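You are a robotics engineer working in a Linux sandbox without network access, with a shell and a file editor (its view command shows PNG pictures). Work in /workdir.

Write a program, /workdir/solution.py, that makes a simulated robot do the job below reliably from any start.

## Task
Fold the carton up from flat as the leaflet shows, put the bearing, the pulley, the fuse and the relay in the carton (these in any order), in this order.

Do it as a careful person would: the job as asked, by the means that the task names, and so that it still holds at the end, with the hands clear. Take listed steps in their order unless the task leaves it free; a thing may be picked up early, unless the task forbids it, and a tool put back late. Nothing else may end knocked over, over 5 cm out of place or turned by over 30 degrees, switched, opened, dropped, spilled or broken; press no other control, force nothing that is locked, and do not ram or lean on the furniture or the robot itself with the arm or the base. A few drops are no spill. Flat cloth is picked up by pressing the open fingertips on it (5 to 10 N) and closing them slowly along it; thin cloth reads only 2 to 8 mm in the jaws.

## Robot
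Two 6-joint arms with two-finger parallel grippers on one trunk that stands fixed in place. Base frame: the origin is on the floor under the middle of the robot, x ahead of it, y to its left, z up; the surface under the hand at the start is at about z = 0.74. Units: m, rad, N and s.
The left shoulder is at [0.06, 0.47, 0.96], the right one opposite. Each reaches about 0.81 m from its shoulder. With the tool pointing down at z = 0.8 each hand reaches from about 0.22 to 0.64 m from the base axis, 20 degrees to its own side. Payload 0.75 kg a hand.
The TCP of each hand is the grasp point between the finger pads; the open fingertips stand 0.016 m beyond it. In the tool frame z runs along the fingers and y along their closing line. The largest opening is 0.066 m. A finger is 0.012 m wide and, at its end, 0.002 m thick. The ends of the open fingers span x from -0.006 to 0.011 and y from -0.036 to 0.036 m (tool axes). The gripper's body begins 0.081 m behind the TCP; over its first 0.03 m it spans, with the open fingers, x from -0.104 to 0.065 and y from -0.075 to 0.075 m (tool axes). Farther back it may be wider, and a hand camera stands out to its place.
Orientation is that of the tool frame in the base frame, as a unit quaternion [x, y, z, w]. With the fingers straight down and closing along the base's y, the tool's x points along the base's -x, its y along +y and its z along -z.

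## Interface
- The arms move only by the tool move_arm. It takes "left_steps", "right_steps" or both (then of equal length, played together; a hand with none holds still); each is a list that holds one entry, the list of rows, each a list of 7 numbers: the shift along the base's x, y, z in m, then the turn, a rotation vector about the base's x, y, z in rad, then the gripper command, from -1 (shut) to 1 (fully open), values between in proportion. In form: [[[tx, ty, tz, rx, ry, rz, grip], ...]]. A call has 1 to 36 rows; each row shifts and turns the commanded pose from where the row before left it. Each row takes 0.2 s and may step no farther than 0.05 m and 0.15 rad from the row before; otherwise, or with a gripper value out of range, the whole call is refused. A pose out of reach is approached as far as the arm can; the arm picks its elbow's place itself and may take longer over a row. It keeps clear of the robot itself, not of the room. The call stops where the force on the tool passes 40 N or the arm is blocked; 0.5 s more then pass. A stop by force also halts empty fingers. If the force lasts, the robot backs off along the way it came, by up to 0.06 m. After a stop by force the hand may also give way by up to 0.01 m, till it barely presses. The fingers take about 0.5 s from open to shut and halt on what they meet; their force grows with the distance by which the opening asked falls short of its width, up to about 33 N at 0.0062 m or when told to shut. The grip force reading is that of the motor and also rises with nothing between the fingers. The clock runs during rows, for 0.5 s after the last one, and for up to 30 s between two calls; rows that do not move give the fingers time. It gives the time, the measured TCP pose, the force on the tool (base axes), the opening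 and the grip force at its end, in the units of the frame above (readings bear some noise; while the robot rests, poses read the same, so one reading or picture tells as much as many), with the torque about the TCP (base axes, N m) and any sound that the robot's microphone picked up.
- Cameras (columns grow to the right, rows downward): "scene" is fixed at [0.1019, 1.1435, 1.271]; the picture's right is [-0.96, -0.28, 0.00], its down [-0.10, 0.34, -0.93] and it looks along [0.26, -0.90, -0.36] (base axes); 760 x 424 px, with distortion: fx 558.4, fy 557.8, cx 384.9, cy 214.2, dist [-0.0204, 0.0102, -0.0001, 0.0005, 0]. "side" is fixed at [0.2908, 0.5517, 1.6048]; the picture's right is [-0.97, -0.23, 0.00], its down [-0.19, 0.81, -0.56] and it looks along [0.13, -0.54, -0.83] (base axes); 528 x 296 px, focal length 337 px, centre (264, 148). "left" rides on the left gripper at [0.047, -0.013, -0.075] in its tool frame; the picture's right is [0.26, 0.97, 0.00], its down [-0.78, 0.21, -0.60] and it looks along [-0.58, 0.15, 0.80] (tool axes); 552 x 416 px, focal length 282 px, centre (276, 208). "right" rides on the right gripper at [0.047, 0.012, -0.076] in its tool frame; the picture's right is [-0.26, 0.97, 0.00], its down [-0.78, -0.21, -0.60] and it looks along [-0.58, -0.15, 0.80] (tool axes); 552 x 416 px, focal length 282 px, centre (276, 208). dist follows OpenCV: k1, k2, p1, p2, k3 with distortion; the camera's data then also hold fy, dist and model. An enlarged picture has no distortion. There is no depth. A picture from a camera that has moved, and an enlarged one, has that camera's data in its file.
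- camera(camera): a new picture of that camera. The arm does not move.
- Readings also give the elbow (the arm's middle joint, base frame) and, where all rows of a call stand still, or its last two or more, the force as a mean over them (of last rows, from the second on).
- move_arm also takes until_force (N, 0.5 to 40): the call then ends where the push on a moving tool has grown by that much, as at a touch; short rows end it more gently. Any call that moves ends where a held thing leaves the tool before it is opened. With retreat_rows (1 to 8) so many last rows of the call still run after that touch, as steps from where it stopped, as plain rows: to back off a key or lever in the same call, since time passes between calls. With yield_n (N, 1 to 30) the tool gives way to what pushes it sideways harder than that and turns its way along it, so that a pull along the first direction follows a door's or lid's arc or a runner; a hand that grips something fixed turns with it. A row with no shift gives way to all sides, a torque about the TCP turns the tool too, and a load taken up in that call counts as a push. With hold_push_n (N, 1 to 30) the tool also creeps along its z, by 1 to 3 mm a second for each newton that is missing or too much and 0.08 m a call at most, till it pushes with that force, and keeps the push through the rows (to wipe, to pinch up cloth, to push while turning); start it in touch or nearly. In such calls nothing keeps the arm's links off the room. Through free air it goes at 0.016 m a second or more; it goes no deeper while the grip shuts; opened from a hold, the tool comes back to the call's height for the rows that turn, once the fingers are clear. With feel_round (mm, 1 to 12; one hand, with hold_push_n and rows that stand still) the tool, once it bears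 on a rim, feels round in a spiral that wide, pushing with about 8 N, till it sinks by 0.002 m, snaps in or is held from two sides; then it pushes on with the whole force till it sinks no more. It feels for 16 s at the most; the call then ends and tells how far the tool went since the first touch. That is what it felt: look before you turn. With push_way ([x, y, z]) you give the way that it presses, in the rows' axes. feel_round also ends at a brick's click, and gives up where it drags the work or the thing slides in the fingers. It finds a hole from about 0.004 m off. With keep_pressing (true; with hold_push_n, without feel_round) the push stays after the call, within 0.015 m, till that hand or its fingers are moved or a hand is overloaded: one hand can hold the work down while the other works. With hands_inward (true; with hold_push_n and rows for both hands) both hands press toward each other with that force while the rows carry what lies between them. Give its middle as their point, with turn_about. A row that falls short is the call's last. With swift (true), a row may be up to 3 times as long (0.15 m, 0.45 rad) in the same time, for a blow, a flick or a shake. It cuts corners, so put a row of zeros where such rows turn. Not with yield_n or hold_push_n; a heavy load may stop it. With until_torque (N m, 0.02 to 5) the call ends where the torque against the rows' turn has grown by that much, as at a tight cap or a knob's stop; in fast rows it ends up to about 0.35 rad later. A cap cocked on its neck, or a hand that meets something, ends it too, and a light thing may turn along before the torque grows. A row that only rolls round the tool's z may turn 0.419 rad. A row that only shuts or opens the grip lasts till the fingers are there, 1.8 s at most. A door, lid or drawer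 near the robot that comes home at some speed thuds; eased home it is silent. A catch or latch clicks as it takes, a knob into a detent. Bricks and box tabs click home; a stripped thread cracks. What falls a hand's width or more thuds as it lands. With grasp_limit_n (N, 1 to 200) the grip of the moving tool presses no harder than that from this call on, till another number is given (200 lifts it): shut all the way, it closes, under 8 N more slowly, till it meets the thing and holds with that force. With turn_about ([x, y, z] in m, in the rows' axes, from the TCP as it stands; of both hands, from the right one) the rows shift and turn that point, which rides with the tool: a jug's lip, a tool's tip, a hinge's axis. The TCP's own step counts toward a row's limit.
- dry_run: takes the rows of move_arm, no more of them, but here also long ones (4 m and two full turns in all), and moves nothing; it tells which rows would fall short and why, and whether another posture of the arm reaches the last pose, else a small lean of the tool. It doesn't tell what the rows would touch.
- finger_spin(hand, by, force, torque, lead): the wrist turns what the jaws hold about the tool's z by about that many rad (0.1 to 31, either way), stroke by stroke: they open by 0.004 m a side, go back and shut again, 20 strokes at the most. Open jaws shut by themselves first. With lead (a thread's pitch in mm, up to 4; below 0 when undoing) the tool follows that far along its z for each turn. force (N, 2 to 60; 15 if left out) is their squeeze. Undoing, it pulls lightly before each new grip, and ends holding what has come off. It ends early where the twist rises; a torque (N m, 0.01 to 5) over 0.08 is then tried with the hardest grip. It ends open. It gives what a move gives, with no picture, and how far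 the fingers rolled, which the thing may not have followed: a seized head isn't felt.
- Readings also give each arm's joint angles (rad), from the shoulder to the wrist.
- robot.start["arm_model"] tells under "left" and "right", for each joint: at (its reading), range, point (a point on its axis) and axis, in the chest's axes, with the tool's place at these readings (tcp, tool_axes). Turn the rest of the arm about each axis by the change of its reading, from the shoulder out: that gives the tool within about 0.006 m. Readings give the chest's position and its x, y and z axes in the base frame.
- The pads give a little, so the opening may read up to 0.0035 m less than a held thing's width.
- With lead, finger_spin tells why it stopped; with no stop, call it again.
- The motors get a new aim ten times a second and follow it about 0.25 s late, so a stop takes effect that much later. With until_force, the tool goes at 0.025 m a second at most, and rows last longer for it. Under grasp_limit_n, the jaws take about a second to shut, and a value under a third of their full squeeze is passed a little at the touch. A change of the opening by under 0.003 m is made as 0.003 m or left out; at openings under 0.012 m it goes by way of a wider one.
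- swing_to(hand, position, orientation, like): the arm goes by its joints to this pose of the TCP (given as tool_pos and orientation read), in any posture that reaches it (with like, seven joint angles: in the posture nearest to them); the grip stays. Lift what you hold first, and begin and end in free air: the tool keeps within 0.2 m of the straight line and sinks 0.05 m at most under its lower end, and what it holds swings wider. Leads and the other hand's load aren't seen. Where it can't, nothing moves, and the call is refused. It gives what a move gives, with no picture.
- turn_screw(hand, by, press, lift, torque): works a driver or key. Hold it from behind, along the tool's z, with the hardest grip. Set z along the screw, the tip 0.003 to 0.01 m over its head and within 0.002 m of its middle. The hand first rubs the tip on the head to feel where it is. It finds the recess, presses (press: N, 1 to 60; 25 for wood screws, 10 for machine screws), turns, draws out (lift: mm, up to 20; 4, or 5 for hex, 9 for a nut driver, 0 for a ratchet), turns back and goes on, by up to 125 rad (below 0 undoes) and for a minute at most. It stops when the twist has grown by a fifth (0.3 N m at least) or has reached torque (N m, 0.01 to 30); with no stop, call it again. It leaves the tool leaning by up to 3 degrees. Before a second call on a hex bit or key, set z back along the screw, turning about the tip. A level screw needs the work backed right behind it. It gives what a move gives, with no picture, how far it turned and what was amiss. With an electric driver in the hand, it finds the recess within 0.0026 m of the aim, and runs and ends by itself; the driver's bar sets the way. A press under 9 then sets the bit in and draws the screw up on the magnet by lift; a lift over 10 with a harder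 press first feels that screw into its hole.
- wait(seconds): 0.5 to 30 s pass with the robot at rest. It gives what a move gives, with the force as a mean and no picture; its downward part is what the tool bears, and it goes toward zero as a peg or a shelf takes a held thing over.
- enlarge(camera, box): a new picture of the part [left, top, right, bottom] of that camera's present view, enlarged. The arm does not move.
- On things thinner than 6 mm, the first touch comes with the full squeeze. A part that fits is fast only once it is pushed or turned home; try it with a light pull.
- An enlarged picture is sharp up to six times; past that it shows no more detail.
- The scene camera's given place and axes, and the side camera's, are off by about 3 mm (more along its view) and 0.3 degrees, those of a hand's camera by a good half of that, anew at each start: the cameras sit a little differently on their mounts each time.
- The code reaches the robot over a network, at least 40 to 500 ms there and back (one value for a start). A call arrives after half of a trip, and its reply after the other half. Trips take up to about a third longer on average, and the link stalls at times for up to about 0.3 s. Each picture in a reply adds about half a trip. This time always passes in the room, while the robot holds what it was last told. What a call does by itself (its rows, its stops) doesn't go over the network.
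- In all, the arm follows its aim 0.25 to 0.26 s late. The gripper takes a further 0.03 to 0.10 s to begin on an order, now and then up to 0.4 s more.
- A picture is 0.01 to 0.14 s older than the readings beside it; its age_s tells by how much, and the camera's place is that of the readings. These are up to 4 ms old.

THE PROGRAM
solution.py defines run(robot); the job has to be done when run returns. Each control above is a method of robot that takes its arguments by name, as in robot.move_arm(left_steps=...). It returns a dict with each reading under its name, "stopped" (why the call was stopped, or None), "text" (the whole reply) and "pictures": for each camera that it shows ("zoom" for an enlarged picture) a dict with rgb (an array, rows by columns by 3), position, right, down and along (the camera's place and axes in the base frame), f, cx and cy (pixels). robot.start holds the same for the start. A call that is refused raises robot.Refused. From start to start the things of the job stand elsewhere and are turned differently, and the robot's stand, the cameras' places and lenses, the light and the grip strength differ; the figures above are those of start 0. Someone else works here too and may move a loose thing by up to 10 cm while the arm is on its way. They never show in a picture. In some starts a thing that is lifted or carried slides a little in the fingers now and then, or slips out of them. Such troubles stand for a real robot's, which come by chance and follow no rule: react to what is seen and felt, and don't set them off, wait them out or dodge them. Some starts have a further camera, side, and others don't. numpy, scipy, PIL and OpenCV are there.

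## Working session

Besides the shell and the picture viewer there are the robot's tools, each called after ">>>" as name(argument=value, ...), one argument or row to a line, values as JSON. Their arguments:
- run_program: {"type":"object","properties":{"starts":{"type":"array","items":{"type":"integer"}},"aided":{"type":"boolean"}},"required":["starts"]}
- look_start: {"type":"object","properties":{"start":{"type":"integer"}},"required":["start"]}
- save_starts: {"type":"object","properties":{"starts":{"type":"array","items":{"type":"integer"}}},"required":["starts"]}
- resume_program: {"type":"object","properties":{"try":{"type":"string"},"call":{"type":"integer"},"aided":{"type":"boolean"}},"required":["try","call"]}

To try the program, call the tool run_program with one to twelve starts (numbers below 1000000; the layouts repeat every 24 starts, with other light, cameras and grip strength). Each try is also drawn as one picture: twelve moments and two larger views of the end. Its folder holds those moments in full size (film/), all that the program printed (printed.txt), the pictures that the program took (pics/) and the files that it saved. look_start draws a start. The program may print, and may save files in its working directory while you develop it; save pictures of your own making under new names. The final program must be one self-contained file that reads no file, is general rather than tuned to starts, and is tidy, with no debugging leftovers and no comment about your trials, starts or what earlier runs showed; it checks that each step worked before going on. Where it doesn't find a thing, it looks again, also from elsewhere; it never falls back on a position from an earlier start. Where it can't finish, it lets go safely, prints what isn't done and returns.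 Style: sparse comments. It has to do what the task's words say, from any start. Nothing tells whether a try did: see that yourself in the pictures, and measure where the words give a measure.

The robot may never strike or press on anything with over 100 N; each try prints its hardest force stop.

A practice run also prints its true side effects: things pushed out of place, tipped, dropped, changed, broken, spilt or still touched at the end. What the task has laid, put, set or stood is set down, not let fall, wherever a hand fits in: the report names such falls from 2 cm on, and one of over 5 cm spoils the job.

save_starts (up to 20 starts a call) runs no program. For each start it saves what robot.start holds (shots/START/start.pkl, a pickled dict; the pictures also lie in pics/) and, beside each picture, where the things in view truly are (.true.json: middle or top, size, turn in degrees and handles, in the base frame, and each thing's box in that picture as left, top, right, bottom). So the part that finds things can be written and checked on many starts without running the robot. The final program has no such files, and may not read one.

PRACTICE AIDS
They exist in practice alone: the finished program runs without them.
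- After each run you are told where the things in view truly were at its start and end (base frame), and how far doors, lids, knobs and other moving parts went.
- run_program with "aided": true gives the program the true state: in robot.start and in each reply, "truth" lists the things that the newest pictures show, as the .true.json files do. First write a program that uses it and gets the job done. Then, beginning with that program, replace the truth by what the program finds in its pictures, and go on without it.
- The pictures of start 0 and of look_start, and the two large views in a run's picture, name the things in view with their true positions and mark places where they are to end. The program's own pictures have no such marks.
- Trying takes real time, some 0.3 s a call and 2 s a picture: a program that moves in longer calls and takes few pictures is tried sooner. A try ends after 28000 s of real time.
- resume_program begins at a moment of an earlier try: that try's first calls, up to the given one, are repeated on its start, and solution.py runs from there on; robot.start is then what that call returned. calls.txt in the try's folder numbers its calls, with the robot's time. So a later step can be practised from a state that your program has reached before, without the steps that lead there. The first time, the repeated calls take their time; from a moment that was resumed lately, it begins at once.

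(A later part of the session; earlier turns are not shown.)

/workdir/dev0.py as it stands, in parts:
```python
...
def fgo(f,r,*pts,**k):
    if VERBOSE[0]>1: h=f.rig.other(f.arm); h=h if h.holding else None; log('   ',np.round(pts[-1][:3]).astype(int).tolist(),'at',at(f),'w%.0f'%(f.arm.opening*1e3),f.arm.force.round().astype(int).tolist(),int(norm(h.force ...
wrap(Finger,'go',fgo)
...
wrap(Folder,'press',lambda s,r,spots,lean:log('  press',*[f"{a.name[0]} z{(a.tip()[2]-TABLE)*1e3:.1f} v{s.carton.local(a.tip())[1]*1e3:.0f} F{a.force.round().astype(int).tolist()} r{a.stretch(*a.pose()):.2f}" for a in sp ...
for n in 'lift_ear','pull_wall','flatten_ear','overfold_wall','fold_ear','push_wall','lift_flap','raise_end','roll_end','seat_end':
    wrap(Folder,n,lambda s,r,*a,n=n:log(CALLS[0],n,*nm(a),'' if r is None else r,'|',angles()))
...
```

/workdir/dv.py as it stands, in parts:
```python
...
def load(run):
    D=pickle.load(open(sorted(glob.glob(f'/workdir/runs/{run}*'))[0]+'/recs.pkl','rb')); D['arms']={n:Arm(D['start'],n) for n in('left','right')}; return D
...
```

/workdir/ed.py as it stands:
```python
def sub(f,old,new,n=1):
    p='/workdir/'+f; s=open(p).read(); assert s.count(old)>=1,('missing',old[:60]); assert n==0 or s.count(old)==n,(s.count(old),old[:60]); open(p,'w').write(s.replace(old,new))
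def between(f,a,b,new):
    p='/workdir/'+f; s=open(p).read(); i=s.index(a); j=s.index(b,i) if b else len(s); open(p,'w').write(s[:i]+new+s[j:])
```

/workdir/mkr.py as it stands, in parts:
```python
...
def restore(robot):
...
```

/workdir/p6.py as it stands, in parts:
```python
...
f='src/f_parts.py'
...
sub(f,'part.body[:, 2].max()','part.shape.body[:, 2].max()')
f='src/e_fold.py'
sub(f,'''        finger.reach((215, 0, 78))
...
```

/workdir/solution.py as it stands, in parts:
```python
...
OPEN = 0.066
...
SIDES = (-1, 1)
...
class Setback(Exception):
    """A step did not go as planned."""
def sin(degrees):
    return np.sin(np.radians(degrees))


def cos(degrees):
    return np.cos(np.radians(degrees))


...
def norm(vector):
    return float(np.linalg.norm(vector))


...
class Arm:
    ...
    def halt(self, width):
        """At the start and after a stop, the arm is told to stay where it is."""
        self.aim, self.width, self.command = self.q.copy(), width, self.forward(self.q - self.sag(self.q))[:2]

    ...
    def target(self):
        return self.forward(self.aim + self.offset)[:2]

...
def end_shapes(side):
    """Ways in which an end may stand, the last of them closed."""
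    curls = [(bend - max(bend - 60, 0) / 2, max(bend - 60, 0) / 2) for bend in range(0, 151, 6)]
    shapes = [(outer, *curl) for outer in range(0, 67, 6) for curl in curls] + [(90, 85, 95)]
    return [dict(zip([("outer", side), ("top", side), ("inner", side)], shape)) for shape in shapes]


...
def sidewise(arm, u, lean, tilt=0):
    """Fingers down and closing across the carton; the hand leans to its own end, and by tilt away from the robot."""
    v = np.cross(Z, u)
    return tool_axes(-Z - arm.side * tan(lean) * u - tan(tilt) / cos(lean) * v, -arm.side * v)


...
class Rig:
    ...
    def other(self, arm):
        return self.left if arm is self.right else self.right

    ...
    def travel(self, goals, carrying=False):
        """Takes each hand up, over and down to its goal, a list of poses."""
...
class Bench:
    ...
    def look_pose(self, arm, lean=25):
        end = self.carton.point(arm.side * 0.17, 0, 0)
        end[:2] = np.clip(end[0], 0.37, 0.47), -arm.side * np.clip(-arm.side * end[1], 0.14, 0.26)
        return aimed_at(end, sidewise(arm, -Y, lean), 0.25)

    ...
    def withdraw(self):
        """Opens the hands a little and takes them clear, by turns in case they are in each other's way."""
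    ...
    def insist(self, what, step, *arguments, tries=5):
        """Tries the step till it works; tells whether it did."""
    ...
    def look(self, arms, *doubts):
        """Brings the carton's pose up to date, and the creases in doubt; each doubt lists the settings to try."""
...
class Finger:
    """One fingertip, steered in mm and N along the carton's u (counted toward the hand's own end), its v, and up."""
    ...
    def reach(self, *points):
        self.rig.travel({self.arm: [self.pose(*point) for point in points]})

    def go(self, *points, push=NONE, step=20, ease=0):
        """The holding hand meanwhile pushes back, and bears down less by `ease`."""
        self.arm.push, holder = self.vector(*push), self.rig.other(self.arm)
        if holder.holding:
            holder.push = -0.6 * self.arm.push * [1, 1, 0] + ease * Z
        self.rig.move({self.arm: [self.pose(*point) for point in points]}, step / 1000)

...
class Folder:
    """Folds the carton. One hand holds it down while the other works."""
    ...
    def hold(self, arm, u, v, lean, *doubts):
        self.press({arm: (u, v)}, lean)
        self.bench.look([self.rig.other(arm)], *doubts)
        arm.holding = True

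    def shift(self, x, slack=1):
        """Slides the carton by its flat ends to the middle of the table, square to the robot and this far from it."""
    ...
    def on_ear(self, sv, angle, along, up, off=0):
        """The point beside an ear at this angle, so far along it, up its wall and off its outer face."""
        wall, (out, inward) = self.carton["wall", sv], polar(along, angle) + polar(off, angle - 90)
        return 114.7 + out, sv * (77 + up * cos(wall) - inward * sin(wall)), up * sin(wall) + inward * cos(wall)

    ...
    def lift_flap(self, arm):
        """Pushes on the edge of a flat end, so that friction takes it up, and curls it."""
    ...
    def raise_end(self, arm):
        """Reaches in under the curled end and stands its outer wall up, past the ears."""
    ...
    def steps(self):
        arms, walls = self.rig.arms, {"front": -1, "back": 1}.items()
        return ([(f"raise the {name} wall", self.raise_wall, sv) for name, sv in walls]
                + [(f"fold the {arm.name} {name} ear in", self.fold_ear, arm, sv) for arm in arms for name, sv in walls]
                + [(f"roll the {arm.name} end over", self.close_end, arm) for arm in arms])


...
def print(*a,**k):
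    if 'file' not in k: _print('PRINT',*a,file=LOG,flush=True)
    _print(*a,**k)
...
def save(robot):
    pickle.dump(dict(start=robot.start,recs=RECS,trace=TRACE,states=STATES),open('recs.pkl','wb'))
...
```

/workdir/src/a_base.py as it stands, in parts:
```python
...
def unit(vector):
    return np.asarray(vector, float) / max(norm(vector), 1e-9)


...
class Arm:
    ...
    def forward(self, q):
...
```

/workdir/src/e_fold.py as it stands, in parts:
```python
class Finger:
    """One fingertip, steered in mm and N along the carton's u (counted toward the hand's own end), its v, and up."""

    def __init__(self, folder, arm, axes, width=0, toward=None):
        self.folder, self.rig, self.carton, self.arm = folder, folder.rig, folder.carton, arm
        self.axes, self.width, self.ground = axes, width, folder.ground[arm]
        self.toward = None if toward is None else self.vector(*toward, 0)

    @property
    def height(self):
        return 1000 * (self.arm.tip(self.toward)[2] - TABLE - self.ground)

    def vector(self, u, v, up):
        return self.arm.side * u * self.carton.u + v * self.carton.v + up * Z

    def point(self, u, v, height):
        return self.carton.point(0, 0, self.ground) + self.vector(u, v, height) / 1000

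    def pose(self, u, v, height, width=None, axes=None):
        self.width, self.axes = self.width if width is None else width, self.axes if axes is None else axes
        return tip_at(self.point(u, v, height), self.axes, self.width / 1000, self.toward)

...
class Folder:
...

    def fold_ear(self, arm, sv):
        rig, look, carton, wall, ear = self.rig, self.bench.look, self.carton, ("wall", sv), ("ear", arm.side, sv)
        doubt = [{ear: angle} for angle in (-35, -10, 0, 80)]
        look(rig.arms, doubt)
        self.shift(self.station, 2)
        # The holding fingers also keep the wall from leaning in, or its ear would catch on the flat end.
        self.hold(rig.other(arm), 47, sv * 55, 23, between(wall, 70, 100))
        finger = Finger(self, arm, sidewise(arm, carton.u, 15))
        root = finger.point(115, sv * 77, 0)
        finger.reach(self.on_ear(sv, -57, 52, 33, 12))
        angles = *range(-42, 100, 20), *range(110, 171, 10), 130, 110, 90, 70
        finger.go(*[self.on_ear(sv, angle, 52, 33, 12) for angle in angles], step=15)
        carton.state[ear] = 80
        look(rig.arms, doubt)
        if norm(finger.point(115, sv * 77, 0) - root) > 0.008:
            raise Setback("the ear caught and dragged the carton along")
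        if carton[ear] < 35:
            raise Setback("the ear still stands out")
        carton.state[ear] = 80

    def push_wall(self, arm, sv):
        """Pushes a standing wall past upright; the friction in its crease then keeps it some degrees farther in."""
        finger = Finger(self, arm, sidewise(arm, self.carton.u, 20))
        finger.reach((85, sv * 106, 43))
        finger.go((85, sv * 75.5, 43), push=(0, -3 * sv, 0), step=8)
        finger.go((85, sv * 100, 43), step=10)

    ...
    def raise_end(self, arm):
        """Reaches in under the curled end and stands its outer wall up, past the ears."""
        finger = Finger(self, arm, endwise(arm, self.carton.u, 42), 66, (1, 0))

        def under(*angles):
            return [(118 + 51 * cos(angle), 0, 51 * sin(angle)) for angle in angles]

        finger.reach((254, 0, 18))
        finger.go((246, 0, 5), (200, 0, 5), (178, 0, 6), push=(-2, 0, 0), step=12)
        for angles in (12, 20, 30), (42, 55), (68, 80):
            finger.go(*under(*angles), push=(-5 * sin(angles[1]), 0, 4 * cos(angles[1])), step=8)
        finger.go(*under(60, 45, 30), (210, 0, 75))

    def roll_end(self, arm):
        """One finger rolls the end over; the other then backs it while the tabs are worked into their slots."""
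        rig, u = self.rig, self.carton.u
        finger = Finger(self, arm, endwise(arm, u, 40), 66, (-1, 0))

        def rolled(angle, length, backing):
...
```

```bash
cd /workdir
grep -h -A1 " press " runs/0{63,78,80,84}*/log.txt | grep -E "look [lr] .* (fw|bw)=[0-9]+ \|" | python3 -c "
import sys,re
for l in sys.stdin:
    a,b=l.split('|'); k,v=re.search(r'(fw|bw)=(\d+)',a).groups(); t=re.search(k+r'=(\d+)',b).group(1); print(k,v,t,end='; ')
"
cat > y10.py <<'EOF'
def sweep(self, arm, sv, start):
    finger = Finger(self, arm, sidewise(arm, self.carton.u, 23))
    path = [self.on_ear(sv, angle, 52, 33, 12) for angle in (*range(start, 100, 20), *range(110, 171, 10))]
    finger.reach(path[0])
    finger.go(*path[1:], *path[-1:] * 4, step=15)
    finger.go(*[self.on_ear(sv, angle, 52, 33, 12) for angle in (150,130,110,90,70)], step=15)
def run(robot):
    VERBOSE[0]=2
    b,k=restore(robot); f=Folder(b); r=b.rig; arm=r.right; shapes=end_shapes(1)
    for a in r.arms: a.halt(OPEN)
    b.carton.state.update({('wall',-1):87,('wall',1):87})
    try:
        r.travel({a:[b.look_pose(a,8)] for a in r.arms})
        b.look(r.arms,shapes); f.shift(f.station,2.5); f.hold(r.left,47,0,23)
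        f.lift_flap(arm); b.look([arm],shapes)
        f.raise_end(arm); b.look([arm],shapes)
        for sv in SIDES: sweep(f,arm,sv,45)
        b.look([arm],shapes)
        f.raise_end(arm); b.look([arm],shapes)
        b.withdraw()
        b.insist(*f.steps()[-1],tries=1)
    finally: save(robot)
EOF
python3 mkr.py 084_start183 316 y10.py >/dev/null; python3 -m py_compile solution.py
```

```text
fw 84 84; bw 88 89; fw 82 83; bw 82 83; fw 83 83; bw 84 86; fw 79 79; bw 82 83; fw 82 81; bw 84 86; fw 82 81; bw 82 83; fw 82 82; bw 84 85; fw 81 82; bw 80 81; fw 84 84; bw 86 87; fw 82 83; bw 81 83; fw 85 85; bw 83 85; fw 82 82; bw 81 83; fw 82 83; bw 87 87; fw 81 82; bw 81 83; fw 82 82; bw 86 87; fw 82 81; bw 82 82; fw 83 83; bw 86 87; fw 81 83; bw 81 82; fw 69 79; bw 87 88; fw 75 79; bw 83 84; fw 82 83; bw 86 87; fw 82 82; bw 81 83; fw 83 83; bw 85 86; fw 78 79; bw 81 82; fw 83 82; bw 85 85; fw 75 77; bw 81 82; 
```

>>> resume_program(
  try="083_start183",
  call=283,
  aided=true,
)

```text
start 183: the program ran to its end; ended at 687 s after 78 calls; force stops 0; side effects: none; picture: runs/086_start183/film.png
truly, at the start (base frame, m): carton middle [0.499, 0.077, 0.741], turned 75.0 degrees; bearing middle [0.62, 0.459, 0.75], turned -21.0 degrees; carton inside top [0.495, 0.078, 0.743], turned 75.0 degrees; pulley middle [0.442, 0.319, 0.755], turned -48.0 degrees; fuse middle [0.479, -0.253, 0.754], turned 83.0 degrees; relay middle [0.698, -0.187, 0.756], turned -131.0 degrees; carton right back ear middle [0.436, 0.248, 0.741], turned to 0.0 degrees (shut 90.0, open 0.0); carton right wall top middle [0.545, 0.251, 0.741], turned to 0.0 degrees (shut 90.0, open 0.0); carton right outer wall middle [0.536, 0.219, 0.741], turned to 0.0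 degrees (shut 90.0, open 0.0); carton right inner wall middle [0.553, 0.281, 0.741], turned to 0.0 degrees (shut 90.0, open 0.0); carton back wall middle [0.397, 0.103, 0.741], turned to 0.0 degrees (shut 90.0, open 0.0); carton left back ear middle [0.36, -0.041, 0.741], turned to 0.0 degrees (shut 90.0, open 0.0); carton right front ear middle [0.638, 0.195, 0.741], turned to 0.0 degrees (shut 90.0, open 0.0); carton left wall top middle [0.453, -0.097, 0.741], turned to 0.0 degrees (shut 90.0, open 0.0); carton left inner wall middle [0.445, -0.128, 0.741], turned to 0.0 degrees (shut 90.0, open 0.0); carton left outer wall middle [0.461, -0.066, 0.741], turned to 0.0 degrees (shut 90.0, open 0.0)
truly, at the end (base frame, m): carton middle [0.429, 0.001, 0.741], turned 94.0 degrees; bearing middle [0.62, 0.459, 0.75], turned -21.0 degrees; carton inside top [0.425, 0.0, 0.743], turned 94.0 degrees; pulley middle [0.436, 0.422, 0.755], turned -48.0 degrees; fuse middle [0.476, -0.429, 0.754], turned 83.0 degrees; relay middle [0.698, -0.187, 0.756], turned -131.0 degrees; carton left wall top middle [0.438, -0.114, 0.799], turned to 92.8 degrees (shut 90.0, open 0.0); carton left inner wall middle [0.438, -0.11, 0.771], turned to 86.5 degrees (shut 90.0, open 0.0); carton left outer wall middle [0.438, -0.118, 0.771], turned to 89.5 degrees (shut 90.0, open 0.0); carton left back ear middle [0.396, -0.117, 0.77], turned to 89.6 degrees (shut 90.0, open 0.0); carton left front ear middle [0.48, -0.111, 0.77], turned to 89.6 degrees (shut 90.0, open 0.0); carton back wall middle [0.353, -0.005, 0.771], turned to 89.2 degrees (shut 90.0, open 0.0); carton front wall middle [0.506, 0.006, 0.771], turned to 89.2 degrees (shut 90.0, open 0.0); carton right wall top middle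 [0.421, 0.115, 0.8], turned to 80.9 degrees (shut 90.0, open 0.0); carton right outer wall middle [0.42, 0.119, 0.771], turned to 89.6 degrees (shut 90.0, open 0.0); carton right inner wall middle [0.421, 0.112, 0.772], turned to 98.3 degrees (shut 90.0, open 0.0)
truly, parts that move: carton right back ear turns from 90 (shut) to 0 (open) degrees: 0 at the start, -74.3 to 90.1 on the way, 89.6 at the end; carton right wall top turns from 90 (shut) to 0 (open) degrees: 0 at the start, 0 to 98.3 on the way, 80.9 at the end; carton right outer wall turns from 90 (shut) to 0 (open) degrees: 0 at the start, -0.2 to 90.5 on the way, 89.6 at the end; carton right inner wall turns from 90 (shut) to 0 (open) degrees: 0 at the start, -0.1 to 112.2 on the way, 98.3 at the end; carton back wall turns from 90 (shut) to 0 (open) degrees: 0 at the start, -0.1 to 160.1 on the way, 89.2 at the end; carton left back ear turns from 90 (shut) to 0 (open) degrees: 0 at the start, -74.3 to 172 on the way, 89.6 at the end; carton right front ear turns from 90 (shut) to 0 (open) degrees: 0 at the start, -65 to 90.1 on the way, 89.6 at the end; carton left wall top turns from 90 (shut) to 0 (open) degrees: 0 at the start, -0.7 to 99.7 on the way, 92.8 at the end
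```

```bash
cd /workdir; cat runs/086*/log.txt | cut -c1-170
```

```text
4 look lr [418, 0] 2.0 z0.3 q0.94 n407 row=-1 rwt=4 riw=-4 | c=[422, -4] 1 lbe=90 lfe=90 liw=98 low=90 lwt=81 rbe=79 rfe=70
4 look lr [418, 0] 2.0 z0.3 q0.94 n407 | c=[422, -4] 1 
  press l z4.5 v-5 F[-2, 3, 17] r0.49 bw=88 fw=88
10 look r [419, -2] 1.8 z0.8 q0.91 n180 | c=[423, -5] 1 
  plant [250, -5, 0] ground -0.5 F 16
    [238, 0, 0] at [236, -4, 3] w66 [-9, -13, 2] 14 
    [234, 0, 27] at [231, -3, 31] w66 [-1, -8, -6] 17 riw=9 row=5 rwt=10
    [228, 0, 39] at [227, -3, 40] w66 [-1, -7, -5] 17 riw=12 row=7 rwt=13
    [217, 0, 52] at [219, -3, 50] w66 [-1, -7, -4] 17 riw=15 rwt=24
    [197, 0, 57] at [187, -7, 61] w66 [-8, -6, 0] 15 rwt=11 row=0
    [258, 0, 38] at [261, 4, 42] w66 [9, 4, -4] 14 riw=0
20 lift_flap right  | 
22 look r [419, -2] 2.0 z0.8 q0.83 n187 row=0 rwt=6 riw=4 | c=[424, -4] 2 bw=88 fw=88 lbe=90 lfe=90 liw=98 low=90 lwt=81 rbe=79 rfe=70 rwt=11
    [178, 0, 6] at [180, -2, 10] w66 [-6, -4, 4] 14 riw=6 row=10 rwt=23
    [162, 0, 25] at [171, 2, 26] w66 [1, -4, -11] 16 rfe=72 row=23 rwt=22 riw=0
    [147, 0, 42] at [167, 7, 38] w66 [1, -11, -12] 20 rbe=80 rfe=73 row=26
    [127, 0, 50] at [133, 8, 55] w66 [-1, -7, 6] 18 rbe=88 rfe=87 row=69 rwt=14
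    [210, 0, 75] at [212, 3, 78] w66 [8, 4, -6] 19 bw=87 fw=87 row=30
28 raise_end right  | 
30 look r [419, -2] 2.1 z1.4 q0.77 n172 row=32 rwt=76 riw=13 | c=[428, 1] 4 bw=88 fw=87 lbe=90 lfe=90 liw=98 low=90 lwt=81 rbe=88 rfe=87 row=30 rwt=14
    [66, -58, 34] at [71, -54, 38] w0 [9, 6, -5] 18 fw=88 rfe=172 row=29
    [144, -34, 35] at [145, -34, 37] w0 [8, 6, -6] 17 rfe=92
    [66, 58, 34] at [63, 53, 35] w0 [-11, -8, 2] 17 rbe=152 row=26
    [144, 34, 35] at [143, 34, 37] w0 [10, 6, -5] 17 rbe=83
38 look r [426, 8] 4.1 z0.4 q0.89 n232 row=12 rwt=43 riw=8 | c=[428, 1] 4 bw=88 fw=88 lbe=90 lfe=90 liw=98 low=90 lwt=81 rbe=83 rfe=92 row=26 rwt=14
    [178, 0, 6] at [174, -3, 6] w66 [-6, -3, 4] 18 
    [162, 0, 25] at [158, 1, 28] w66 [0, 0, -9] 18 rbe=84 row=40
    [147, 0, 42] at [144, -2, 43] w66 [1, -1, -9] 22 rbe=87 row=62
    [127, 0, 50] at [124, -3, 51] w66 [-8, -8, 2] 19 rbe=90 row=88
    [210, 0, 75] at [210, -1, 74] w66 [8, 4, -5] 17 row=41
44 raise_end right  | 
46 look r [426, 8] 4.1 z0.1 q0.86 n184 row=37 rwt=91 riw=19 | c=[428, 0] 4 bw=88 fw=88 lbe=90 lfe=90 liw=98 low=90 lwt=81 rbe=90 rfe=92 row=41 rwt=14
== 49 roll the right end over
52 look lr [423, 6] 4.4 z0.6 q0.87 n365 row=37 rwt=85 riw=14 | c=[429, 0] 4 bw=88 fw=88 lbe=90 lfe=90 liw=98 low=90 lwt=81 rbe=84 rfe=92 row=41 rwt=14
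52 look lr [423, 6] 4.4 z0.6 q0.87 n365 | c=[429, 0] 4 
  press l z4.5 v-3 F[2, -1, 16] r0.49 row=40
58 look r [425, 8] 4.1 z0.3 q0.92 n172 | c=[429, 0] 4 
58 look r [425, -2] 4.1 z0.8 q0.78 n198 row=67 rwt=76 riw=15 | c=[429, 0] 4 bw=88 fw=88 lbe=90 lfe=90 liw=98 low=90 lwt=81 rbe=84 rfe=92 row=40 rwt=14
58 look r [425, -2] 4.1 z0.8 q0.79 n203 row=67 rwt=78 riw=19 | c=[429, 0] 4 bw=88 fw=88 lbe=90 lfe=90 liw=98 low=90 lwt=81 rbe=84 rfe=92 row=40 rwt=14
    [100, 0, 86] at [101, -1, 84] w66 [-8, -7, 3] 16 rbe=90 riw=5 row=90 rwt=24
    [79, 0, 70] at [84, 3, 71] w54 [-7, -7, 6] 18 riw=10 rwt=60
    [77, 0, 53] at [81, 1, 51] w49 [-6, -6, 5] 16 rwt=99
    [75, 0, 35] at [74, -5, 32] w49 [-7, -6, 5] 17 riw=32 rwt=100
    [87, 0, 16] at [84, -6, 16] w36 [-8, -6, 3] 17 rfe=91 riw=55
    rock [109, 16] lean 7 w9.5 [10, 10, -1] rfe=90 riw=111 rwt=69
  TXT 66 heard: click, click
    rock [109, 16] lean -4 w8.6 [-11, -12, 10] riw=100 rwt=80
    rock [110, 15] lean -8 w9.5 [-12, -12, 10] riw=99 rwt=81
    rock [111, 11] lean -8 w32.5 [4, 3, 0] riw=98
    rock [112, 14] lean -0 w32.5 [10, 10, -5] 
69 roll_end right  | 
72 look lr [425, 4] 5.1 z-0.6 q0.94 n493 row=85 rwt=75 riw=95 | c=[430, 1] 4 bw=88 fw=88 lbe=90 lfe=90 liw=98 low=90 lwt=81 rbe=90 rfe=90 riw=98 row=90 rwt=81
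  seat [111, -4, 60] [4, 5, 27] bw=89 fw=89 riw=87 rwt=93
    [113, 0, 80] at [112, -3, 79] w0 [0, 1, -6]  riw=86
78 seat_end right  | 
```

```bash
cd /workdir; grep -h -E "^\s+\[(147, 0, 42|162, 0, 25)\] at" runs/0{5,6,7,8}*/log.txt | python3 -c "
import sys,re,numpy as np,collections
d=collections.defaultdict(list)
for l in sys.stdin:
    a,b=[np.array(eval(x)) for x in re.findall(r'\[[^\]]*\]',l)[:2]]; d[a[0]].append(int(b[0]-a[0]))
for k,v in d.items(): print(k,sorted(v))
"
python3 - <<'EOF'
from ed import *
f='src/e_fold.py'
between(f,'    def fold_ear(','    def push_wall(','''    def sweep_ear(self, arm, sv):
        """Lays the ear nearly onto its wall and stops there a moment, as it springs halfway back."""
        finger = Finger(self, arm, sidewise(arm, self.carton.u, 23))
        finger.reach(self.on_ear(sv, -57, 52, 33, 12))
        for angles in (*range(-42, 100, 20), *range(110, 171, 10)), range(150, 60, -20):
            finger.go(*[self.on_ear(sv, angle, 52, 33, 12) for angle in angles], step=15)

    def fold_ear(self, arm, sv):
        rig, look, carton, wall, ear = self.rig, self.bench.look, self.carton, ("wall", sv), ("ear", arm.side, sv)
        doubt = [{ear: angle} for angle in (-35, -10, 0, 83)]
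        look(rig.arms, doubt)
        self.shift(self.station, 2)
        # The holding fingers also keep the wall from leaning in, or its ear would catch on the flat end.
        self.hold(rig.other(arm), 47, sv * 55, 23, between(wall, 70, 100))
        root = carton.point(arm.side * 0.115, sv * 0.077, 0)
        self.sweep_ear(arm, sv)
        carton.state[ear] = 83
        look(rig.arms, doubt)
        if norm(carton.point(arm.side * 0.115, sv * 0.077, 0) - root) > 0.008:
            raise Setback("the ear caught and dragged the carton along")
        if carton[ear] < 35:
            raise Setback("the ear still stands out")
        carton.state[ear] = 83

''')
sub(f,'''            finger.go(*under(*angles), push=(-5 * sin(angles[1]), 0, 4 * cos(angles[1])), step=8)
''','''            finger.go(*under(*angles), push=(-5 * sin(angles[1]), 0, 4 * cos(angles[1])), step=8)
            # An ear that stands too far out wedges the wall.
            if finger.lag > 13:
                finger.go((178, 0, 10), (254, 0, 14))
                for sv in SIDES:
                    self.sweep_ear(arm, sv)
                return
''')
sub(f,'''    def vector(self, u, v, up):''','''    @property
    def lag(self):
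        return 1000 * norm(self.arm.target()[0] - self.arm.pose()[0])

    def vector(self, u, v, up):''')
EOF
sed -i "s/'fold_ear','push_wall'/'fold_ear','sweep_ear','push_wall'/" dev0.py
sed -i "s/'at',at(f),'w%.0f'/'at',at(f),'lag%.0f'%f.lag,'w%.0f'/" dev0.py
cat > y10.py <<'EOF'
def run(robot):
    VERBOSE[0]=2
    b,k=restore(robot); f=Folder(b); r=b.rig; arm=r.right
    for a in r.arms: a.halt(OPEN)
    try:
        r.travel({a:[b.look_pose(a,8)] for a in r.arms})
        b.insist(*f.steps()[-1],tries=2)
        b.withdraw()
    finally: save(robot)
EOF
python3 mkr.py 084_start183 316 y10.py >/dev/null; python3 -m py_compile solution.py
```

```text
162 [-6, -6, -6, -5, -5, -5, -5, -5, -5, -4, -4, -4, -4, -1, -1, -1, 0, 0, 0, 0, 1, 1, 1, 2, 2, 2, 2, 2, 2, 2, 2, 2, 2, 2, 2, 2, 2, 3, 3, 3, 3, 3, 3, 3, 3, 3, 3, 3, 3, 3, 3, 4, 4, 4, 4, 4, 4, 4, 4, 4, 4, 4, 4, 4, 4, 4, 4, 4, 4, 4, 4, 4, 4, 5, 5, 5, 5, 5, 5, 5, 5, 5, 5, 5, 5, 5, 5, 5, 5, 5, 5, 5, 6, 6, 6, 6, 6, 6, 6, 6, 6, 6, 7, 7, 7, 7, 7, 7, 9, 13, 13, 14, 14, 14, 14, 14, 14, 15, 15, 16, 16, 16, 16, 16]
147 [-9, -8, -8, -8, -8, -8, -8, -8, -8, -8, -8, -7, -4, -3, -3, -2, -2, -2, -2, -2, -2, -2, -2, -2, -2, -2, -2, -1, -1, -1, -1, -1, -1, -1, -1, -1, -1, -1, -1, -1, -1, -1, -1, -1, -1, -1, -1, -1, -1, -1, -1, -1, -1, -1, -1, -1, -1, -1, -1, -1, -1, 0, 0, 0, 0, 0, 0, 0, 0, 0, 0, 0, 0, 0, 0, 0, 0, 0, 0, 0, 0, 0, 0, 0, 0, 0, 0, 0, 0, 0, 0, 1, 1, 1, 1, 1, 1, 1, 1, 1, 1, 1, 1, 1, 1, 1, 1, 2, 20, 26, 26, 26, 26, 27, 27, 27, 27, 28, 28, 28, 28, 29, 29, 29]
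```

```bash
cd /workdir; sed -i 's/finger.lag > 13/finger.lag > 15/' src/e_fold.py; python3 mkr.py 084_start183 316 y10.py >/dev/null; python3 -m py_compile solution.py; grep -n "lag > " solution.py
```

```text
1102:            if finger.lag > 15:
```

>>> resume_program(
  try="083_start183",
  call=290,
  aided=true,
)

```text
start 183: the program ran to its end; ended at 682 s after 66 calls; force stops 0; side effects: none; picture: runs/087_start183/film.png
truly, at the start (base frame, m): carton middle [0.499, 0.077, 0.741], turned 75.0 degrees; bearing middle [0.62, 0.459, 0.75], turned -21.0 degrees; carton inside top [0.495, 0.078, 0.743], turned 75.0 degrees; pulley middle [0.442, 0.319, 0.755], turned -48.0 degrees; fuse middle [0.479, -0.253, 0.754], turned 83.0 degrees; relay middle [0.698, -0.187, 0.756], turned -131.0 degrees; carton right back ear middle [0.436, 0.248, 0.741], turned to 0.0 degrees (shut 90.0, open 0.0); carton right wall top middle [0.545, 0.251, 0.741], turned to 0.0 degrees (shut 90.0, open 0.0); carton right outer wall middle [0.536, 0.219, 0.741], turned to 0.0 degrees (shut 90.0, open 0.0); carton right inner wall middle [0.553, 0.281, 0.741], turned to 0.0 degrees (shut 90.0, open 0.0); carton back wall middle [0.397, 0.103, 0.741], turned to 0.0 degrees (shut 90.0, open 0.0); carton left back ear middle [0.36, -0.041, 0.741], turned to 0.0 degrees (shut 90.0, open 0.0); carton right front ear middle [0.638, 0.195, 0.741], turned to 0.0 degrees (shut 90.0, open 0.0); carton left wall top middle [0.453, -0.097, 0.741], turned to 0.0 degrees (shut 90.0, open 0.0); carton left inner wall middle [0.445, -0.128, 0.741], turned to 0.0 degrees (shut 90.0, open 0.0); carton left outer wall middle [0.461, -0.066, 0.741], turned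 to 0.0 degrees (shut 90.0, open 0.0)
truly, at the end (base frame, m): carton middle [0.424, -0.004, 0.741], turned 92.0 degrees; bearing middle [0.62, 0.459, 0.75], turned -21.0 degrees; carton inside top [0.42, -0.005, 0.743], turned 92.0 degrees; pulley middle [0.436, 0.422, 0.755], turned -48.0 degrees; fuse middle [0.476, -0.429, 0.754], turned 83.0 degrees; relay middle [0.698, -0.187, 0.756], turned -131.0 degrees; carton left wall top middle [0.428, -0.12, 0.799], turned to 93.0 degrees (shut 90.0, open 0.0); carton right wall top middle [0.419, 0.111, 0.799], turned to 90.9 degrees (shut 90.0, open 0.0); carton left outer wall middle [0.428, -0.123, 0.771], turned to 89.5 degrees (shut 90.0, open 0.0); carton right outer wall middle [0.419, 0.114, 0.771], turned to 89.5 degrees (shut 90.0, open 0.0); carton left inner wall middle [0.428, -0.116, 0.771], turned to 86.3 degrees (shut 90.0, open 0.0); carton left back ear middle [0.386, -0.121, 0.77], turned to 89.6 degrees (shut 90.0, open 0.0); carton left front ear middle [0.47, -0.118, 0.77], turned to 89.6 degrees (shut 90.0, open 0.0); carton right inner wall middle [0.419, 0.107, 0.771], turned to 88.4 degrees (shut 90.0, open 0.0); carton right front ear middle [0.461, 0.112, 0.77], turned to 89.6 degrees (shut 90.0, open 0.0); carton right back ear middle [0.377, 0.109, 0.77], turned to 89.6 degrees (shut 90.0, open 0.0)
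truly, parts that move: carton right back ear turns from 90 (shut) to 0 (open) degrees: 0 at the start, 0 to 90 on the way, 89.6 at the end; carton right wall top turns from 90 (shut) to 0 (open) degrees: 0 at the start, 0 to 91.7 on the way, 90.9 at the end; carton right outer wall turns from 90 (shut) to 0 (open) degrees: 0 at the start, 0 to 90.4 on the way, 89.5 at the end; carton right inner wall turns from 90 (shut) to 0 (open) degrees: 0 at the start, 0 to 98.5 on the way, 88.4 at the end; carton back wall turns from 90 (shut) to 0 (open) degrees: 0 at the start, 0 to 89.3 on the way, 89.3 at the end; carton left back ear turns from 90 (shut) to 0 (open) degrees: 0 at the start, 0 to 172 on the way, 89.6 at the end; carton right front ear turns from 90 (shut) to 0 (open) degrees: 0 at the start, 0 to 90 on the way, 89.6 at the end; carton left wall top turns from 90 (shut) to 0 (open) degrees: 0 at the start, 0 to 99.8 on the way, 93 at the end
```

```bash
cd /workdir; cat runs/087*/log.txt | cut -c1-170
```

```text
== 1 roll the right end over
4 look lr [418, -1] 1.9 z-0.1 q0.92 n386 row=0 rwt=3 riw=-4 | c=[423, -5] 1 lbe=90 lfe=90 liw=88 low=90 lwt=92 rbe=79 rfe=70
4 look lr [418, -1] 1.9 z-0.1 q0.92 n386 | c=[423, -5] 1 
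  press l z4.5 v-3 F[4, -2, 16] r0.49 bw=88 fw=88
10 look r [418, -2] 2.1 z0.2 q0.89 n179 | c=[423, -5] 1 
10 look r [418, -2] 2.1 z0.2 q0.88 n180 row=-0 rwt=7 riw=-6 | c=[423, -5] 1 bw=88 fw=88 lbe=90 lfe=90 liw=88 low=90 lwt=92 rbe=79 rfe=70
  plant [245, -2, 0] ground -0.1 F 18
    [238, 0, 0] at [237, -1, 0] lag1 w66 [-9, -12, 9] 14 
    [234, 0, 26] at [232, 0, 24] lag2 w66 [-1, -8, -6] 16 riw=9 row=4 rwt=10
    [228, 0, 39] at [228, 0, 35] lag4 w66 [-2, -10, -4] 16 riw=14 row=5 rwt=14
    [217, 0, 52] at [213, -2, 46] lag7 w66 [0, -4, -5] 16 row=12 rwt=21
    [197, 0, 57] at [191, -1, 55] lag7 w66 [-9, -8, 2] 16 rfe=71 rwt=45
    [258, 0, 38] at [257, 4, 40] lag5 w66 [8, 4, -3] 15 rwt=18 row=0 riw=0
19 lift_flap right  | 
21 look r [418, -2] 2.2 z0.3 q0.90 n192 row=-0 rwt=22 riw=-3 | c=[423, -5] 1 bw=88 fw=88 lbe=90 lfe=90 liw=88 low=90 lwt=92 rbe=79 rfe=71 rwt=18
21 look r [418, -2] 2.2 z0.3 q0.90 n191 row=-0 rwt=23 riw=-4 | c=[423, -5] 1 bw=88 fw=88 lbe=90 lfe=90 liw=88 low=90 lwt=92 rbe=79 rfe=71 rwt=18
    [178, 0, 6] at [177, 2, 7] lag2 w66 [-7, -4, 4] 15 riw=5 row=8 rwt=28
    [162, 0, 25] at [170, 5, 22] lag10 w66 [-1, -5, -12] 17 rfe=72 row=21 rwt=25 riw=0
    [147, 0, 42] at [167, 10, 35] lag23 w66 [2, -10, -12] 24 row=22
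    [254, 0, 14] at [255, 3, 13] lag4 w66 [8, 2, -8] 17 fw=87 lwt=91 row=8 rwt=19
    [66, -65, 37] at [67, -59, 37] lag6 w0 [4, 1, 3] 19 fw=88 rfe=172
    [144, -42, 43] at [143, -40, 43] lag2 w0 [9, 6, -6] 19 rfe=89
29 sweep_ear right -1  | 
    [66, 61, 36] at [66, 62, 39] lag3 w0 [-11, -9, 3] 18 rbe=166
    [144, 38, 39] at [141, 41, 41] lag4 w0 [9, 5, -6] 18 rbe=86
32 sweep_ear right 1  | 
32 raise_end right  | 
34 look r [418, -2] 2.3 z0.8 q0.78 n170 row=14 rwt=17 riw=-9 | c=[425, -3] 2 bw=88 fw=88 lbe=90 lfe=90 liw=88 low=90 lwt=91 rbe=86 rfe=89 row=8 rwt=19
    [178, 0, 6] at [178, 0, 8] lag2 w66 [-6, -5, 4] 17 riw=3 row=11 rwt=24
    [162, 0, 25] at [166, 3, 25] lag5 w66 [-1, -3, -9] 18 row=28 rwt=21 riw=0
    [147, 0, 42] at [146, 2, 44] lag3 w66 [0, -2, -7] 17 row=55 rwt=19
    [127, 0, 50] at [125, 1, 53] lag3 w66 [-6, -7, 3] 18 rbe=89 row=80
    [210, 0, 75] at [210, 4, 76] lag4 w66 [9, 4, -6] 18 row=37
40 raise_end right  | 
42 look r [418, -2] 2.3 z0.6 q0.90 n160 row=36 rwt=87 riw=15 | c=[425, -3] 2 bw=88 fw=88 lbe=90 lfe=90 liw=88 low=90 lwt=91 rbe=89 rfe=89 row=37 rwt=19
    [100, 0, 86] at [101, 2, 88] lag3 w66 [-7, -6, 3] 17 rbe=90 rfe=90 riw=3 row=90 rwt=26
    [79, 0, 70] at [81, 5, 75] lag7 w55 [-5, -6, 4] 17 riw=11 rwt=56
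    [77, 0, 53] at [80, 4, 53] lag5 w49 [-6, -6, 5] 18 row=89 rwt=94
    [75, 0, 35] at [74, 1, 36] lag1 w49 [-6, -4, 5] 17 riw=24 row=90 rwt=100
    [87, 0, 16] at [83, 0, 20] lag5 w36 [-8, -7, 5] 17 riw=48
    rock [110, 21] lean 9 w10.1 [7, 5, -1] riw=109 rwt=70
  TXT 50 heard: click, click
    rock [111, 20] lean -3 w8.4 [-14, -13, 12] riw=100 rwt=80
    rock [112, 20] lean -7 w9.2 [-12, -14, 12] rwt=81
    rock [108, 17] lean -7 w33.2 [0, 0, 2] riw=98
    rock [109, 18] lean 1 w33.2 [10, 10, -6] 
53 roll_end right  | 
56 look lr [419, 1] 2.8 z-0.7 q0.93 n469 row=84 rwt=77 riw=95 | c=[424, -2] 2 bw=88 fw=88 lbe=90 lfe=90 liw=88 low=90 lwt=91 rbe=90 rfe=90 riw=98 row=90 rwt=81
  seat [112, 0, 60] [-5, -5, 24] bw=89 fw=89 riw=86 rwt=93
    [113, 0, 80] at [112, 0, 82] lag2 w0 [1, 0, -5]  
63 seat_end right  | 
```

```bash
cd /workdir; python3 - <<'EOF'
from dv import *
np.set_printoptions(precision=1,suppress=True,linewidth=200)
D=load('084'); A=D['arms']
for h in A: A[h].offset=[r['off'] for r in D['recs'] if r['h']==h][-1]
for t in D['trace']:
    if 69<=t[9]<=74 or 82<=t[9]<=87 or 155<=t[9]<=160:
        a=A[t[0]]; print(t[9],t[0][0],'aim',a.forward(t[3]+a.offset)[0]*1e3,'at',a.forward(t[4]+a.offset)[0]*1e3,'push',t[7],'F',t[8][:3], 'head',t[5])
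EOF
grep -l "front wall: stopped" runs/0{68,77,83,58,61,63,80,78}*/printed.txt
```

```text
69 l aim [490.4 249.3 771.9] at [491.1 247.9 772.8] push [0. 0. 0.] F [1.1 0.7 2.6] head [ 1.  1.  1.  1. -1. -1.]
69 r aim [411.9 -67.9 771.9] at [414.7 -68.5 772.3] push [0. 0. 0.] F [1.6 1.3 4.5] head [ 1.  1.  1.  1. -1. -1.]
70 l aim [490.4 249.3 761.9] at [487.9 249.5 761.6] push [ 0.  0. -5.] F [-10.4   3.6  14.3] head [ 1.  1.  1.  1. -1. -1.]
70 r aim [411.9 -67.9 761.9] at [412.6 -70.8 760.4] push [ 0.  0. -5.] F [-0.5 -1.9 10.9] head [ 1.  1.  1.  1. -1. -1.]
71 l aim [490.4 249.3 761.9] at [488.  249.6 761.4] push [ 0.   0.  -7.7] F [-8.2  3.4 14.8] head [ 1.  1.  1.  1. -1. -1.]
71 r aim [411.9 -67.9 761.9] at [412.6 -70.8 760.2] push [  0.   0. -10.] F [ 1.  -0.7 16.1] head [ 1.  1.  1.  1. -1. -1.]
72 l aim [490.4 249.3 761.9] at [488.1 249.5 761.3] push [  0.    0.  -10.2] F [-1.8  2.1 20. ] head [ 1.  1.  1.  1. -1. -1.]
72 r aim [411.9 -67.9 761.9] at [412.7 -70.8 760.1] push [  0.   0. -10.] F [ 1.6 -0.1 15.3] head [ 1.  1.  1.  1. -1. -1.]
73 l aim [399.  163.  761.3] at [398.4 164.9 761.3] push [-5.  -4.9  0. ] F [7.9 1.9 6.1] head [ 1. -1.  1.  1. -1.  1.]
73 r aim [ 399.7 -163.2  760.1] at [ 398.6 -169.2  760.1] push [-0.8 -7.   0. ] F [3.1 4.9 7.8] head [-1. -1.  1.  1. -1. -1.]
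74 l aim [399.7 160.3 761.3] at [397.7 163.2 761.1] push [-5.  -4.9  0. ] F [ 0.3 -0.3  4.2] head [ 1.  1. -1. -1.  1.  1.]
74 r aim [ 401.2 -154.9  760.1] at [ 401.1 -169.1  760.3] push [-0.8 -7.   0. ] F [-0.3 -0.2  0.3] head [ 1.  1. -1. -1.  1.  1.]
82 l aim [417.2 174.2 772.3] at [414.9 173.  770.6] push [0. 0. 0.] F [ 0.7 -0.9  2.8] head [ 1.  1.  1.  1. -1. -1.]
82 r aim [ 402.1 -152.5  771.1] at [ 399.1 -151.7  772.6] push [0. 0. 0.] F [0.9 0.1 4. ] head [ 1.  1.  1.  1. -1. -1.]
83 l aim [417.2 174.2 762.3] at [413.  175.5 760.9] push [ 0.  0. -5.] F [-4.5  5.8 18.2] head [ 1.  1.  1.  1. -1. -1.]
83 r aim [ 402.1 -152.5  761.1] at [ 396.3 -153.7  760. ] push [ 0.  0. -5.] F [-3.3 -4.1 13.2] head [ 1.  1.  1.  1. -1. -1.]
84 l aim [417.2 174.2 762.3] at [413.1 175.4 760.8] push [ 0.  0. -5.] F [-5.8  5.1 18.1] head [ 1.  1.  1.  1. -1. -1.]
84 r aim [ 402.1 -152.5  761.1] at [ 396.3 -153.7  759.9] push [ 0.   0.  -8.8] F [-3.2 -3.9 17.2] head [ 1.  1.  1.  1. -1. -1.]
85 l aim [398.9 163.4 760.8] at [391.4 160.6 761.4] push [-6.  -3.6  0. ] F [ 9.1 -2.   1.6] head [ 1. -1.  1.  1. -1.  1.]
85 r aim [ 399.  -163.8  759.9] at [ 396.  -167.7  760.3] push [-1.8 -6.8  0. ] F [6.6 6.5 5. ] head [-1. -1.  1.  1. -1. -1.]
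86 l aim [409.5 167.3 760.8] at [392.7 158.9 760.7] push [-6.  -3.6  0. ] F [-12.6  10.7  18.6] head [-1.  1. -1. -1.  1. -1.]
86 r aim [ 403.2 -158.3  759.9] at [ 397.1 -167.7  759.6] push [-1.8 -6.8  0. ] F [-16.8 -13.1  26. ] head [ 1.  1. -1. -1.  1.  1.]
87 l aim [444.  258.8 881.4] at [444.3 260.3 878.7] push [0. 0. 0.] F [ 8.8 -2.7 -4.4] head [-1. -1.  1.  1.  1. -1.]
87 r aim [ 444.  -258.8  881.4] at [ 443.5 -258.3  880. ] push [0. 0. 0.] F [ 3.   1.3 -5.1] head [-1. -1. -1.  1.  1. -1.]
155 l aim [406.7 151.5 772.6] at [407.  148.9 773.2] push [0. 0. 0.] F [-0.1 -0.1  4. ] head [ 1.  1.  1.  1. -1. -1.]
155 r aim [ 429.4 -174.7  769.6] at [ 426.7 -171.5  770.5] push [0. 0. 0.] F [-0.2 -0.5  3.2] head [ 1.  1.  1.  1. -1. -1.]
156 l aim [406.7 151.5 762.6] at [404.1 151.9 760.7] push [ 0.  0. -5.] F [-4.5  3.4 13.5] head [ 1.  1.  1.  1. -1. -1.]
156 r aim [ 429.4 -174.7  759.6] at [ 425.2 -175.9  759.8] push [ 0.  0. -5.] F [-10.4  -6.4  17.1] head [ 1.  1.  1.  1. -1. -1.]
157 l aim [406.7 151.5 762.6] at [404.2 151.9 760.5] push [ 0.   0.  -8.5] F [-7.6  6.8 17.7] head [ 1.  1.  1.  1. -1. -1.]
157 r aim [ 429.4 -174.7  759.6] at [ 425.3 -175.9  759.7] push [ 0.  0. -5.] F [-10.6  -6.4  16.2] head [ 1.  1.  1.  1. -1. -1.]
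158 l aim [345.  163.7 760.5] at [340.1 164.6 760.6] push [-6.9  1.4 -0. ] F [ 6.4 -1.3  7.1] head [ 1. -1.  1.  1. -1. -1.]
158 r aim [ 344.9 -163.2  759.7] at [ 346.2 -164.5  760.7] push [-6.9  0.9 -0. ] F [10.1  1.1  5.8] head [ 1. -1.  1.  1. -1. -1.]
159 l aim [351.9 162.4 760.5] at [340.8 164.7 760.2] push [-6.9  1.4 -0. ] F [-10.6  13.7  27.2] head [-1.  1. -1. -1.  1.  1.]
159 r aim [ 343.2 -161.3  759.7] at [ 344.9 -164.   760.3] push [-6.9  0.9 -0. ] F [ 9.7 -1.   4.9] head [ 1. -1.  1.  1. -1.  1.]
160 l aim [390.  258.8 881.4] at [388.8 258.8 880.8] push [0. 0. 0.] F [ 5.  -2.5 -3.3] head [-1. -1.  1.  1.  1. -1.]
160 r aim [ 390.  -258.8  881.4] at [ 386.3 -261.3  882.2] push [0. 0. 0.] F [ 0.2  0.9 -6. ] head [-1. -1. -1.  1.  1. -1.]
runs/083_start181/printed.txt
runs/058_start10/printed.txt
runs/058_start2/printed.txt
runs/058_start6/printed.txt
runs/061_start13/printed.txt
runs/078_start175/printed.txt
```

```bash
cd /workdir; cat dv.py; python3 - <<'EOF'
from dv import *
np.set_printoptions(precision=0,suppress=True,linewidth=200)
rows=[]
for d in sorted(glob.glob('runs/0[5678]*/recs.pkl')):
    run=d.split('/')[1]
    if run[:3]<'058': continue
    try: D=load(run)
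    except Exception as e: continue
    A=D['arms']
    try:
        for h in A: A[h].offset=[r['off'] for r in D['recs'] if r['h']==h][-1]
    except IndexError: continue
    for h in A:
        T=[t for t in D['trace'] if t[0]==h]; a=A[h]
        for t0,t1,t2 in zip(T,T[1:],T[2:]):
            if all(abs(norm(t[7])-7)<1e-3 and abs(t[7][2])<1e-3 for t in (t0,t1)) and not np.allclose(t1[7],t2[7]):
                aim,at0,at1=(a.forward(q+a.offset)[0]*1e3 for q in (t0[3],t0[4],t1[4])); e=unit(t0[7]); s=np.cross(Z,e)
                rows.append([(aim-at0)@e,(aim-at0)@s,(aim-at1)@e,(aim-at1)@s,norm(t1[8][:3]),t0[5][1]!=t1[5][1]])
R=np.array(rows); print(len(R))
print('lag along',np.percentile(R[:,0],[0,5,25,50,75,95,100]),'side',np.percentile(abs(R[:,1]),[25,50,75,95,100]))
print('after along',np.percentile(R[:,2],[0,5,25,50,75,95,100]),'side',np.percentile(abs(R[:,3]),[25,50,75,95,100]))
print('|lag| before',np.percentile(np.hypot(R[:,0],R[:,1]),[25,50,75,95,100]),'after',np.percentile(np.hypot(R[:,2],R[:,3]),[25,50,75,95,100]))
for f in 0,1: print('reversed',f,(R[:,5]==f).sum(),'F',np.percentile(R[R[:,5]==f,4],[5,25,50,75,95,100]))
b=R[np.hypot(R[:,0],R[:,1])>6]; print(len(b)); print(b[np.argsort(b[:,0])][::max(1,len(b)//30)])
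EOF
```

```text
import pickle,json,glob,time,sys
exec(''.join(open(f).read() for f in sorted(glob.glob('/workdir/src/[a-z]_*.py'))))
def draw(C,view,state,matches=None):
    im=view.picture['rgb'][...,::-1].copy()
    for p in C.polygons(state): cv2.polylines(im,[np.clip(view.project(p)*8,-3e4,3e4).round().astype(np.int32)],True,(0,0,255),1,cv2.LINE_AA,3)
    if matches is not None:
        for p in matches[2]: cv2.circle(im,tuple(int(round(x)) for x in p),1,(0,255,0),-1)
    return im
def mont(ims,cols=4,w=400,out='v/a.png'):
    ims=[cv2.resize(i,(w,int(i.shape[0]*w/i.shape[1])),interpolation=cv2.INTER_AREA) for i in ims]; H=max(i.shape[0] for i in ims)
    ims=[np.pad(i,((0,H-i.shape[0]),(0,0),(0,0))) for i in ims]; ims+=[ims[0]*0]*(-len(ims)%cols)
    cv2.imwrite('/workdir/'+out,np.vstack([np.hstack(ims[i:i+cols]) for i in range(0,len(ims),cols)]))
np.set_printoptions(suppress=True,linewidth=170,precision=2)
def load(run):
    D=pickle.load(open(sorted(glob.glob(f'/workdir/runs/{run}*'))[0]+'/recs.pkl','rb')); D['arms']={n:Arm(D['start'],n) for n in('left','right')}; return D
def viewof(D,n):
    r=min(D['recs'],key=lambda r:abs(r['n']-n)); a=D['arms'][r['h']]; a.q,a.reading,a.offset,a.mount,a.opening=r['q'],r['reading'],r['off'],r['mount'],r['opening']; return View(r['pic'],a),r
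def kinds(v): return np.dstack([(v.kind<0)*200,(v.kind==0)*90,(v.kind>0)*200]).astype(np.uint8)
296
lag along [-21. -10.  -5.  -3.  -1.   2.   6.] side [ 1.  2.  3.  5. 10.]
after along [-17. -10.  -4.  -3.  -2.   1.   3.] side [ 1.  1.  3.  4. 10.]
|lag| before [ 3.  4.  6. 10. 21.] after [ 2.  4.  5. 10. 20.]
reversed 0 30 F [ 2.  7. 10. 14. 22. 25.]
reversed 1 266 F [ 9. 19. 25. 29. 36. 40.]
64
[[-21.  -3.   0.   0.  11.   1.]
 [-16.  -0. -14.  -4.  31.   1.]
 [-15.   2. -14.  -0.  21.   1.]
 [-12.   2. -12.   3.   7.   0.]
 [-12.  -1. -11.  -2.   7.   0.]
 [-11.  -5.   1.  -2.  10.   1.]
 [-10.   2. -10.   2.  14.   1.]
 [-10.   1. -12.   2.  10.   1.]
 [ -9.  -5.   0.  -2.  11.   1.]
 [ -9.  -4.  -8.  -5.  31.   1.]
 [ -8.   6.   0.   4.  10.   1.]
 [ -8.   4. -12.   3.  24.   1.]
 [ -8.   3.  -8.   3.  10.   1.]
 [ -8.  -3.  -8.  -4.  30.   1.]
 [ -7.  -4.  -7.  -4.  10.   1.]
 [ -7.  -2.  -3.  -5.  10.   1.]
 [ -7.  -1.  -7.  -2.  38.   1.]
 [ -7.   1.  -6.   1.  40.   1.]
 [ -7.   7.   2.  -1.  13.   1.]
 [ -7.  -2.  -7.  -3.  37.   1.]
 [ -7.  -3.  -6.  -3.  26.   1.]
 [ -6.   1.  -6.   1.  35.   1.]
 [ -6.   1.  -6.   1.  36.   1.]
 [ -6.   2.  -7.   1.  28.   1.]
 [ -6.   1.  -1.  -2.  26.   1.]
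 [ -6.  -3.  -6.  -4.   7.   0.]
 [ -6.   3.  -5.   2.  38.   1.]
 [ -6.   2.  -6.   1.  27.   1.]
 [ -6.   4.  -6.   4.  21.   1.]
 [ -5.  -5.  -5.  -5.  12.   1.]
 [ -4.  -5.  -6.  -4.   4.   1.]
 [ -4.   6.  -1.   3.  10.   1.]]
```

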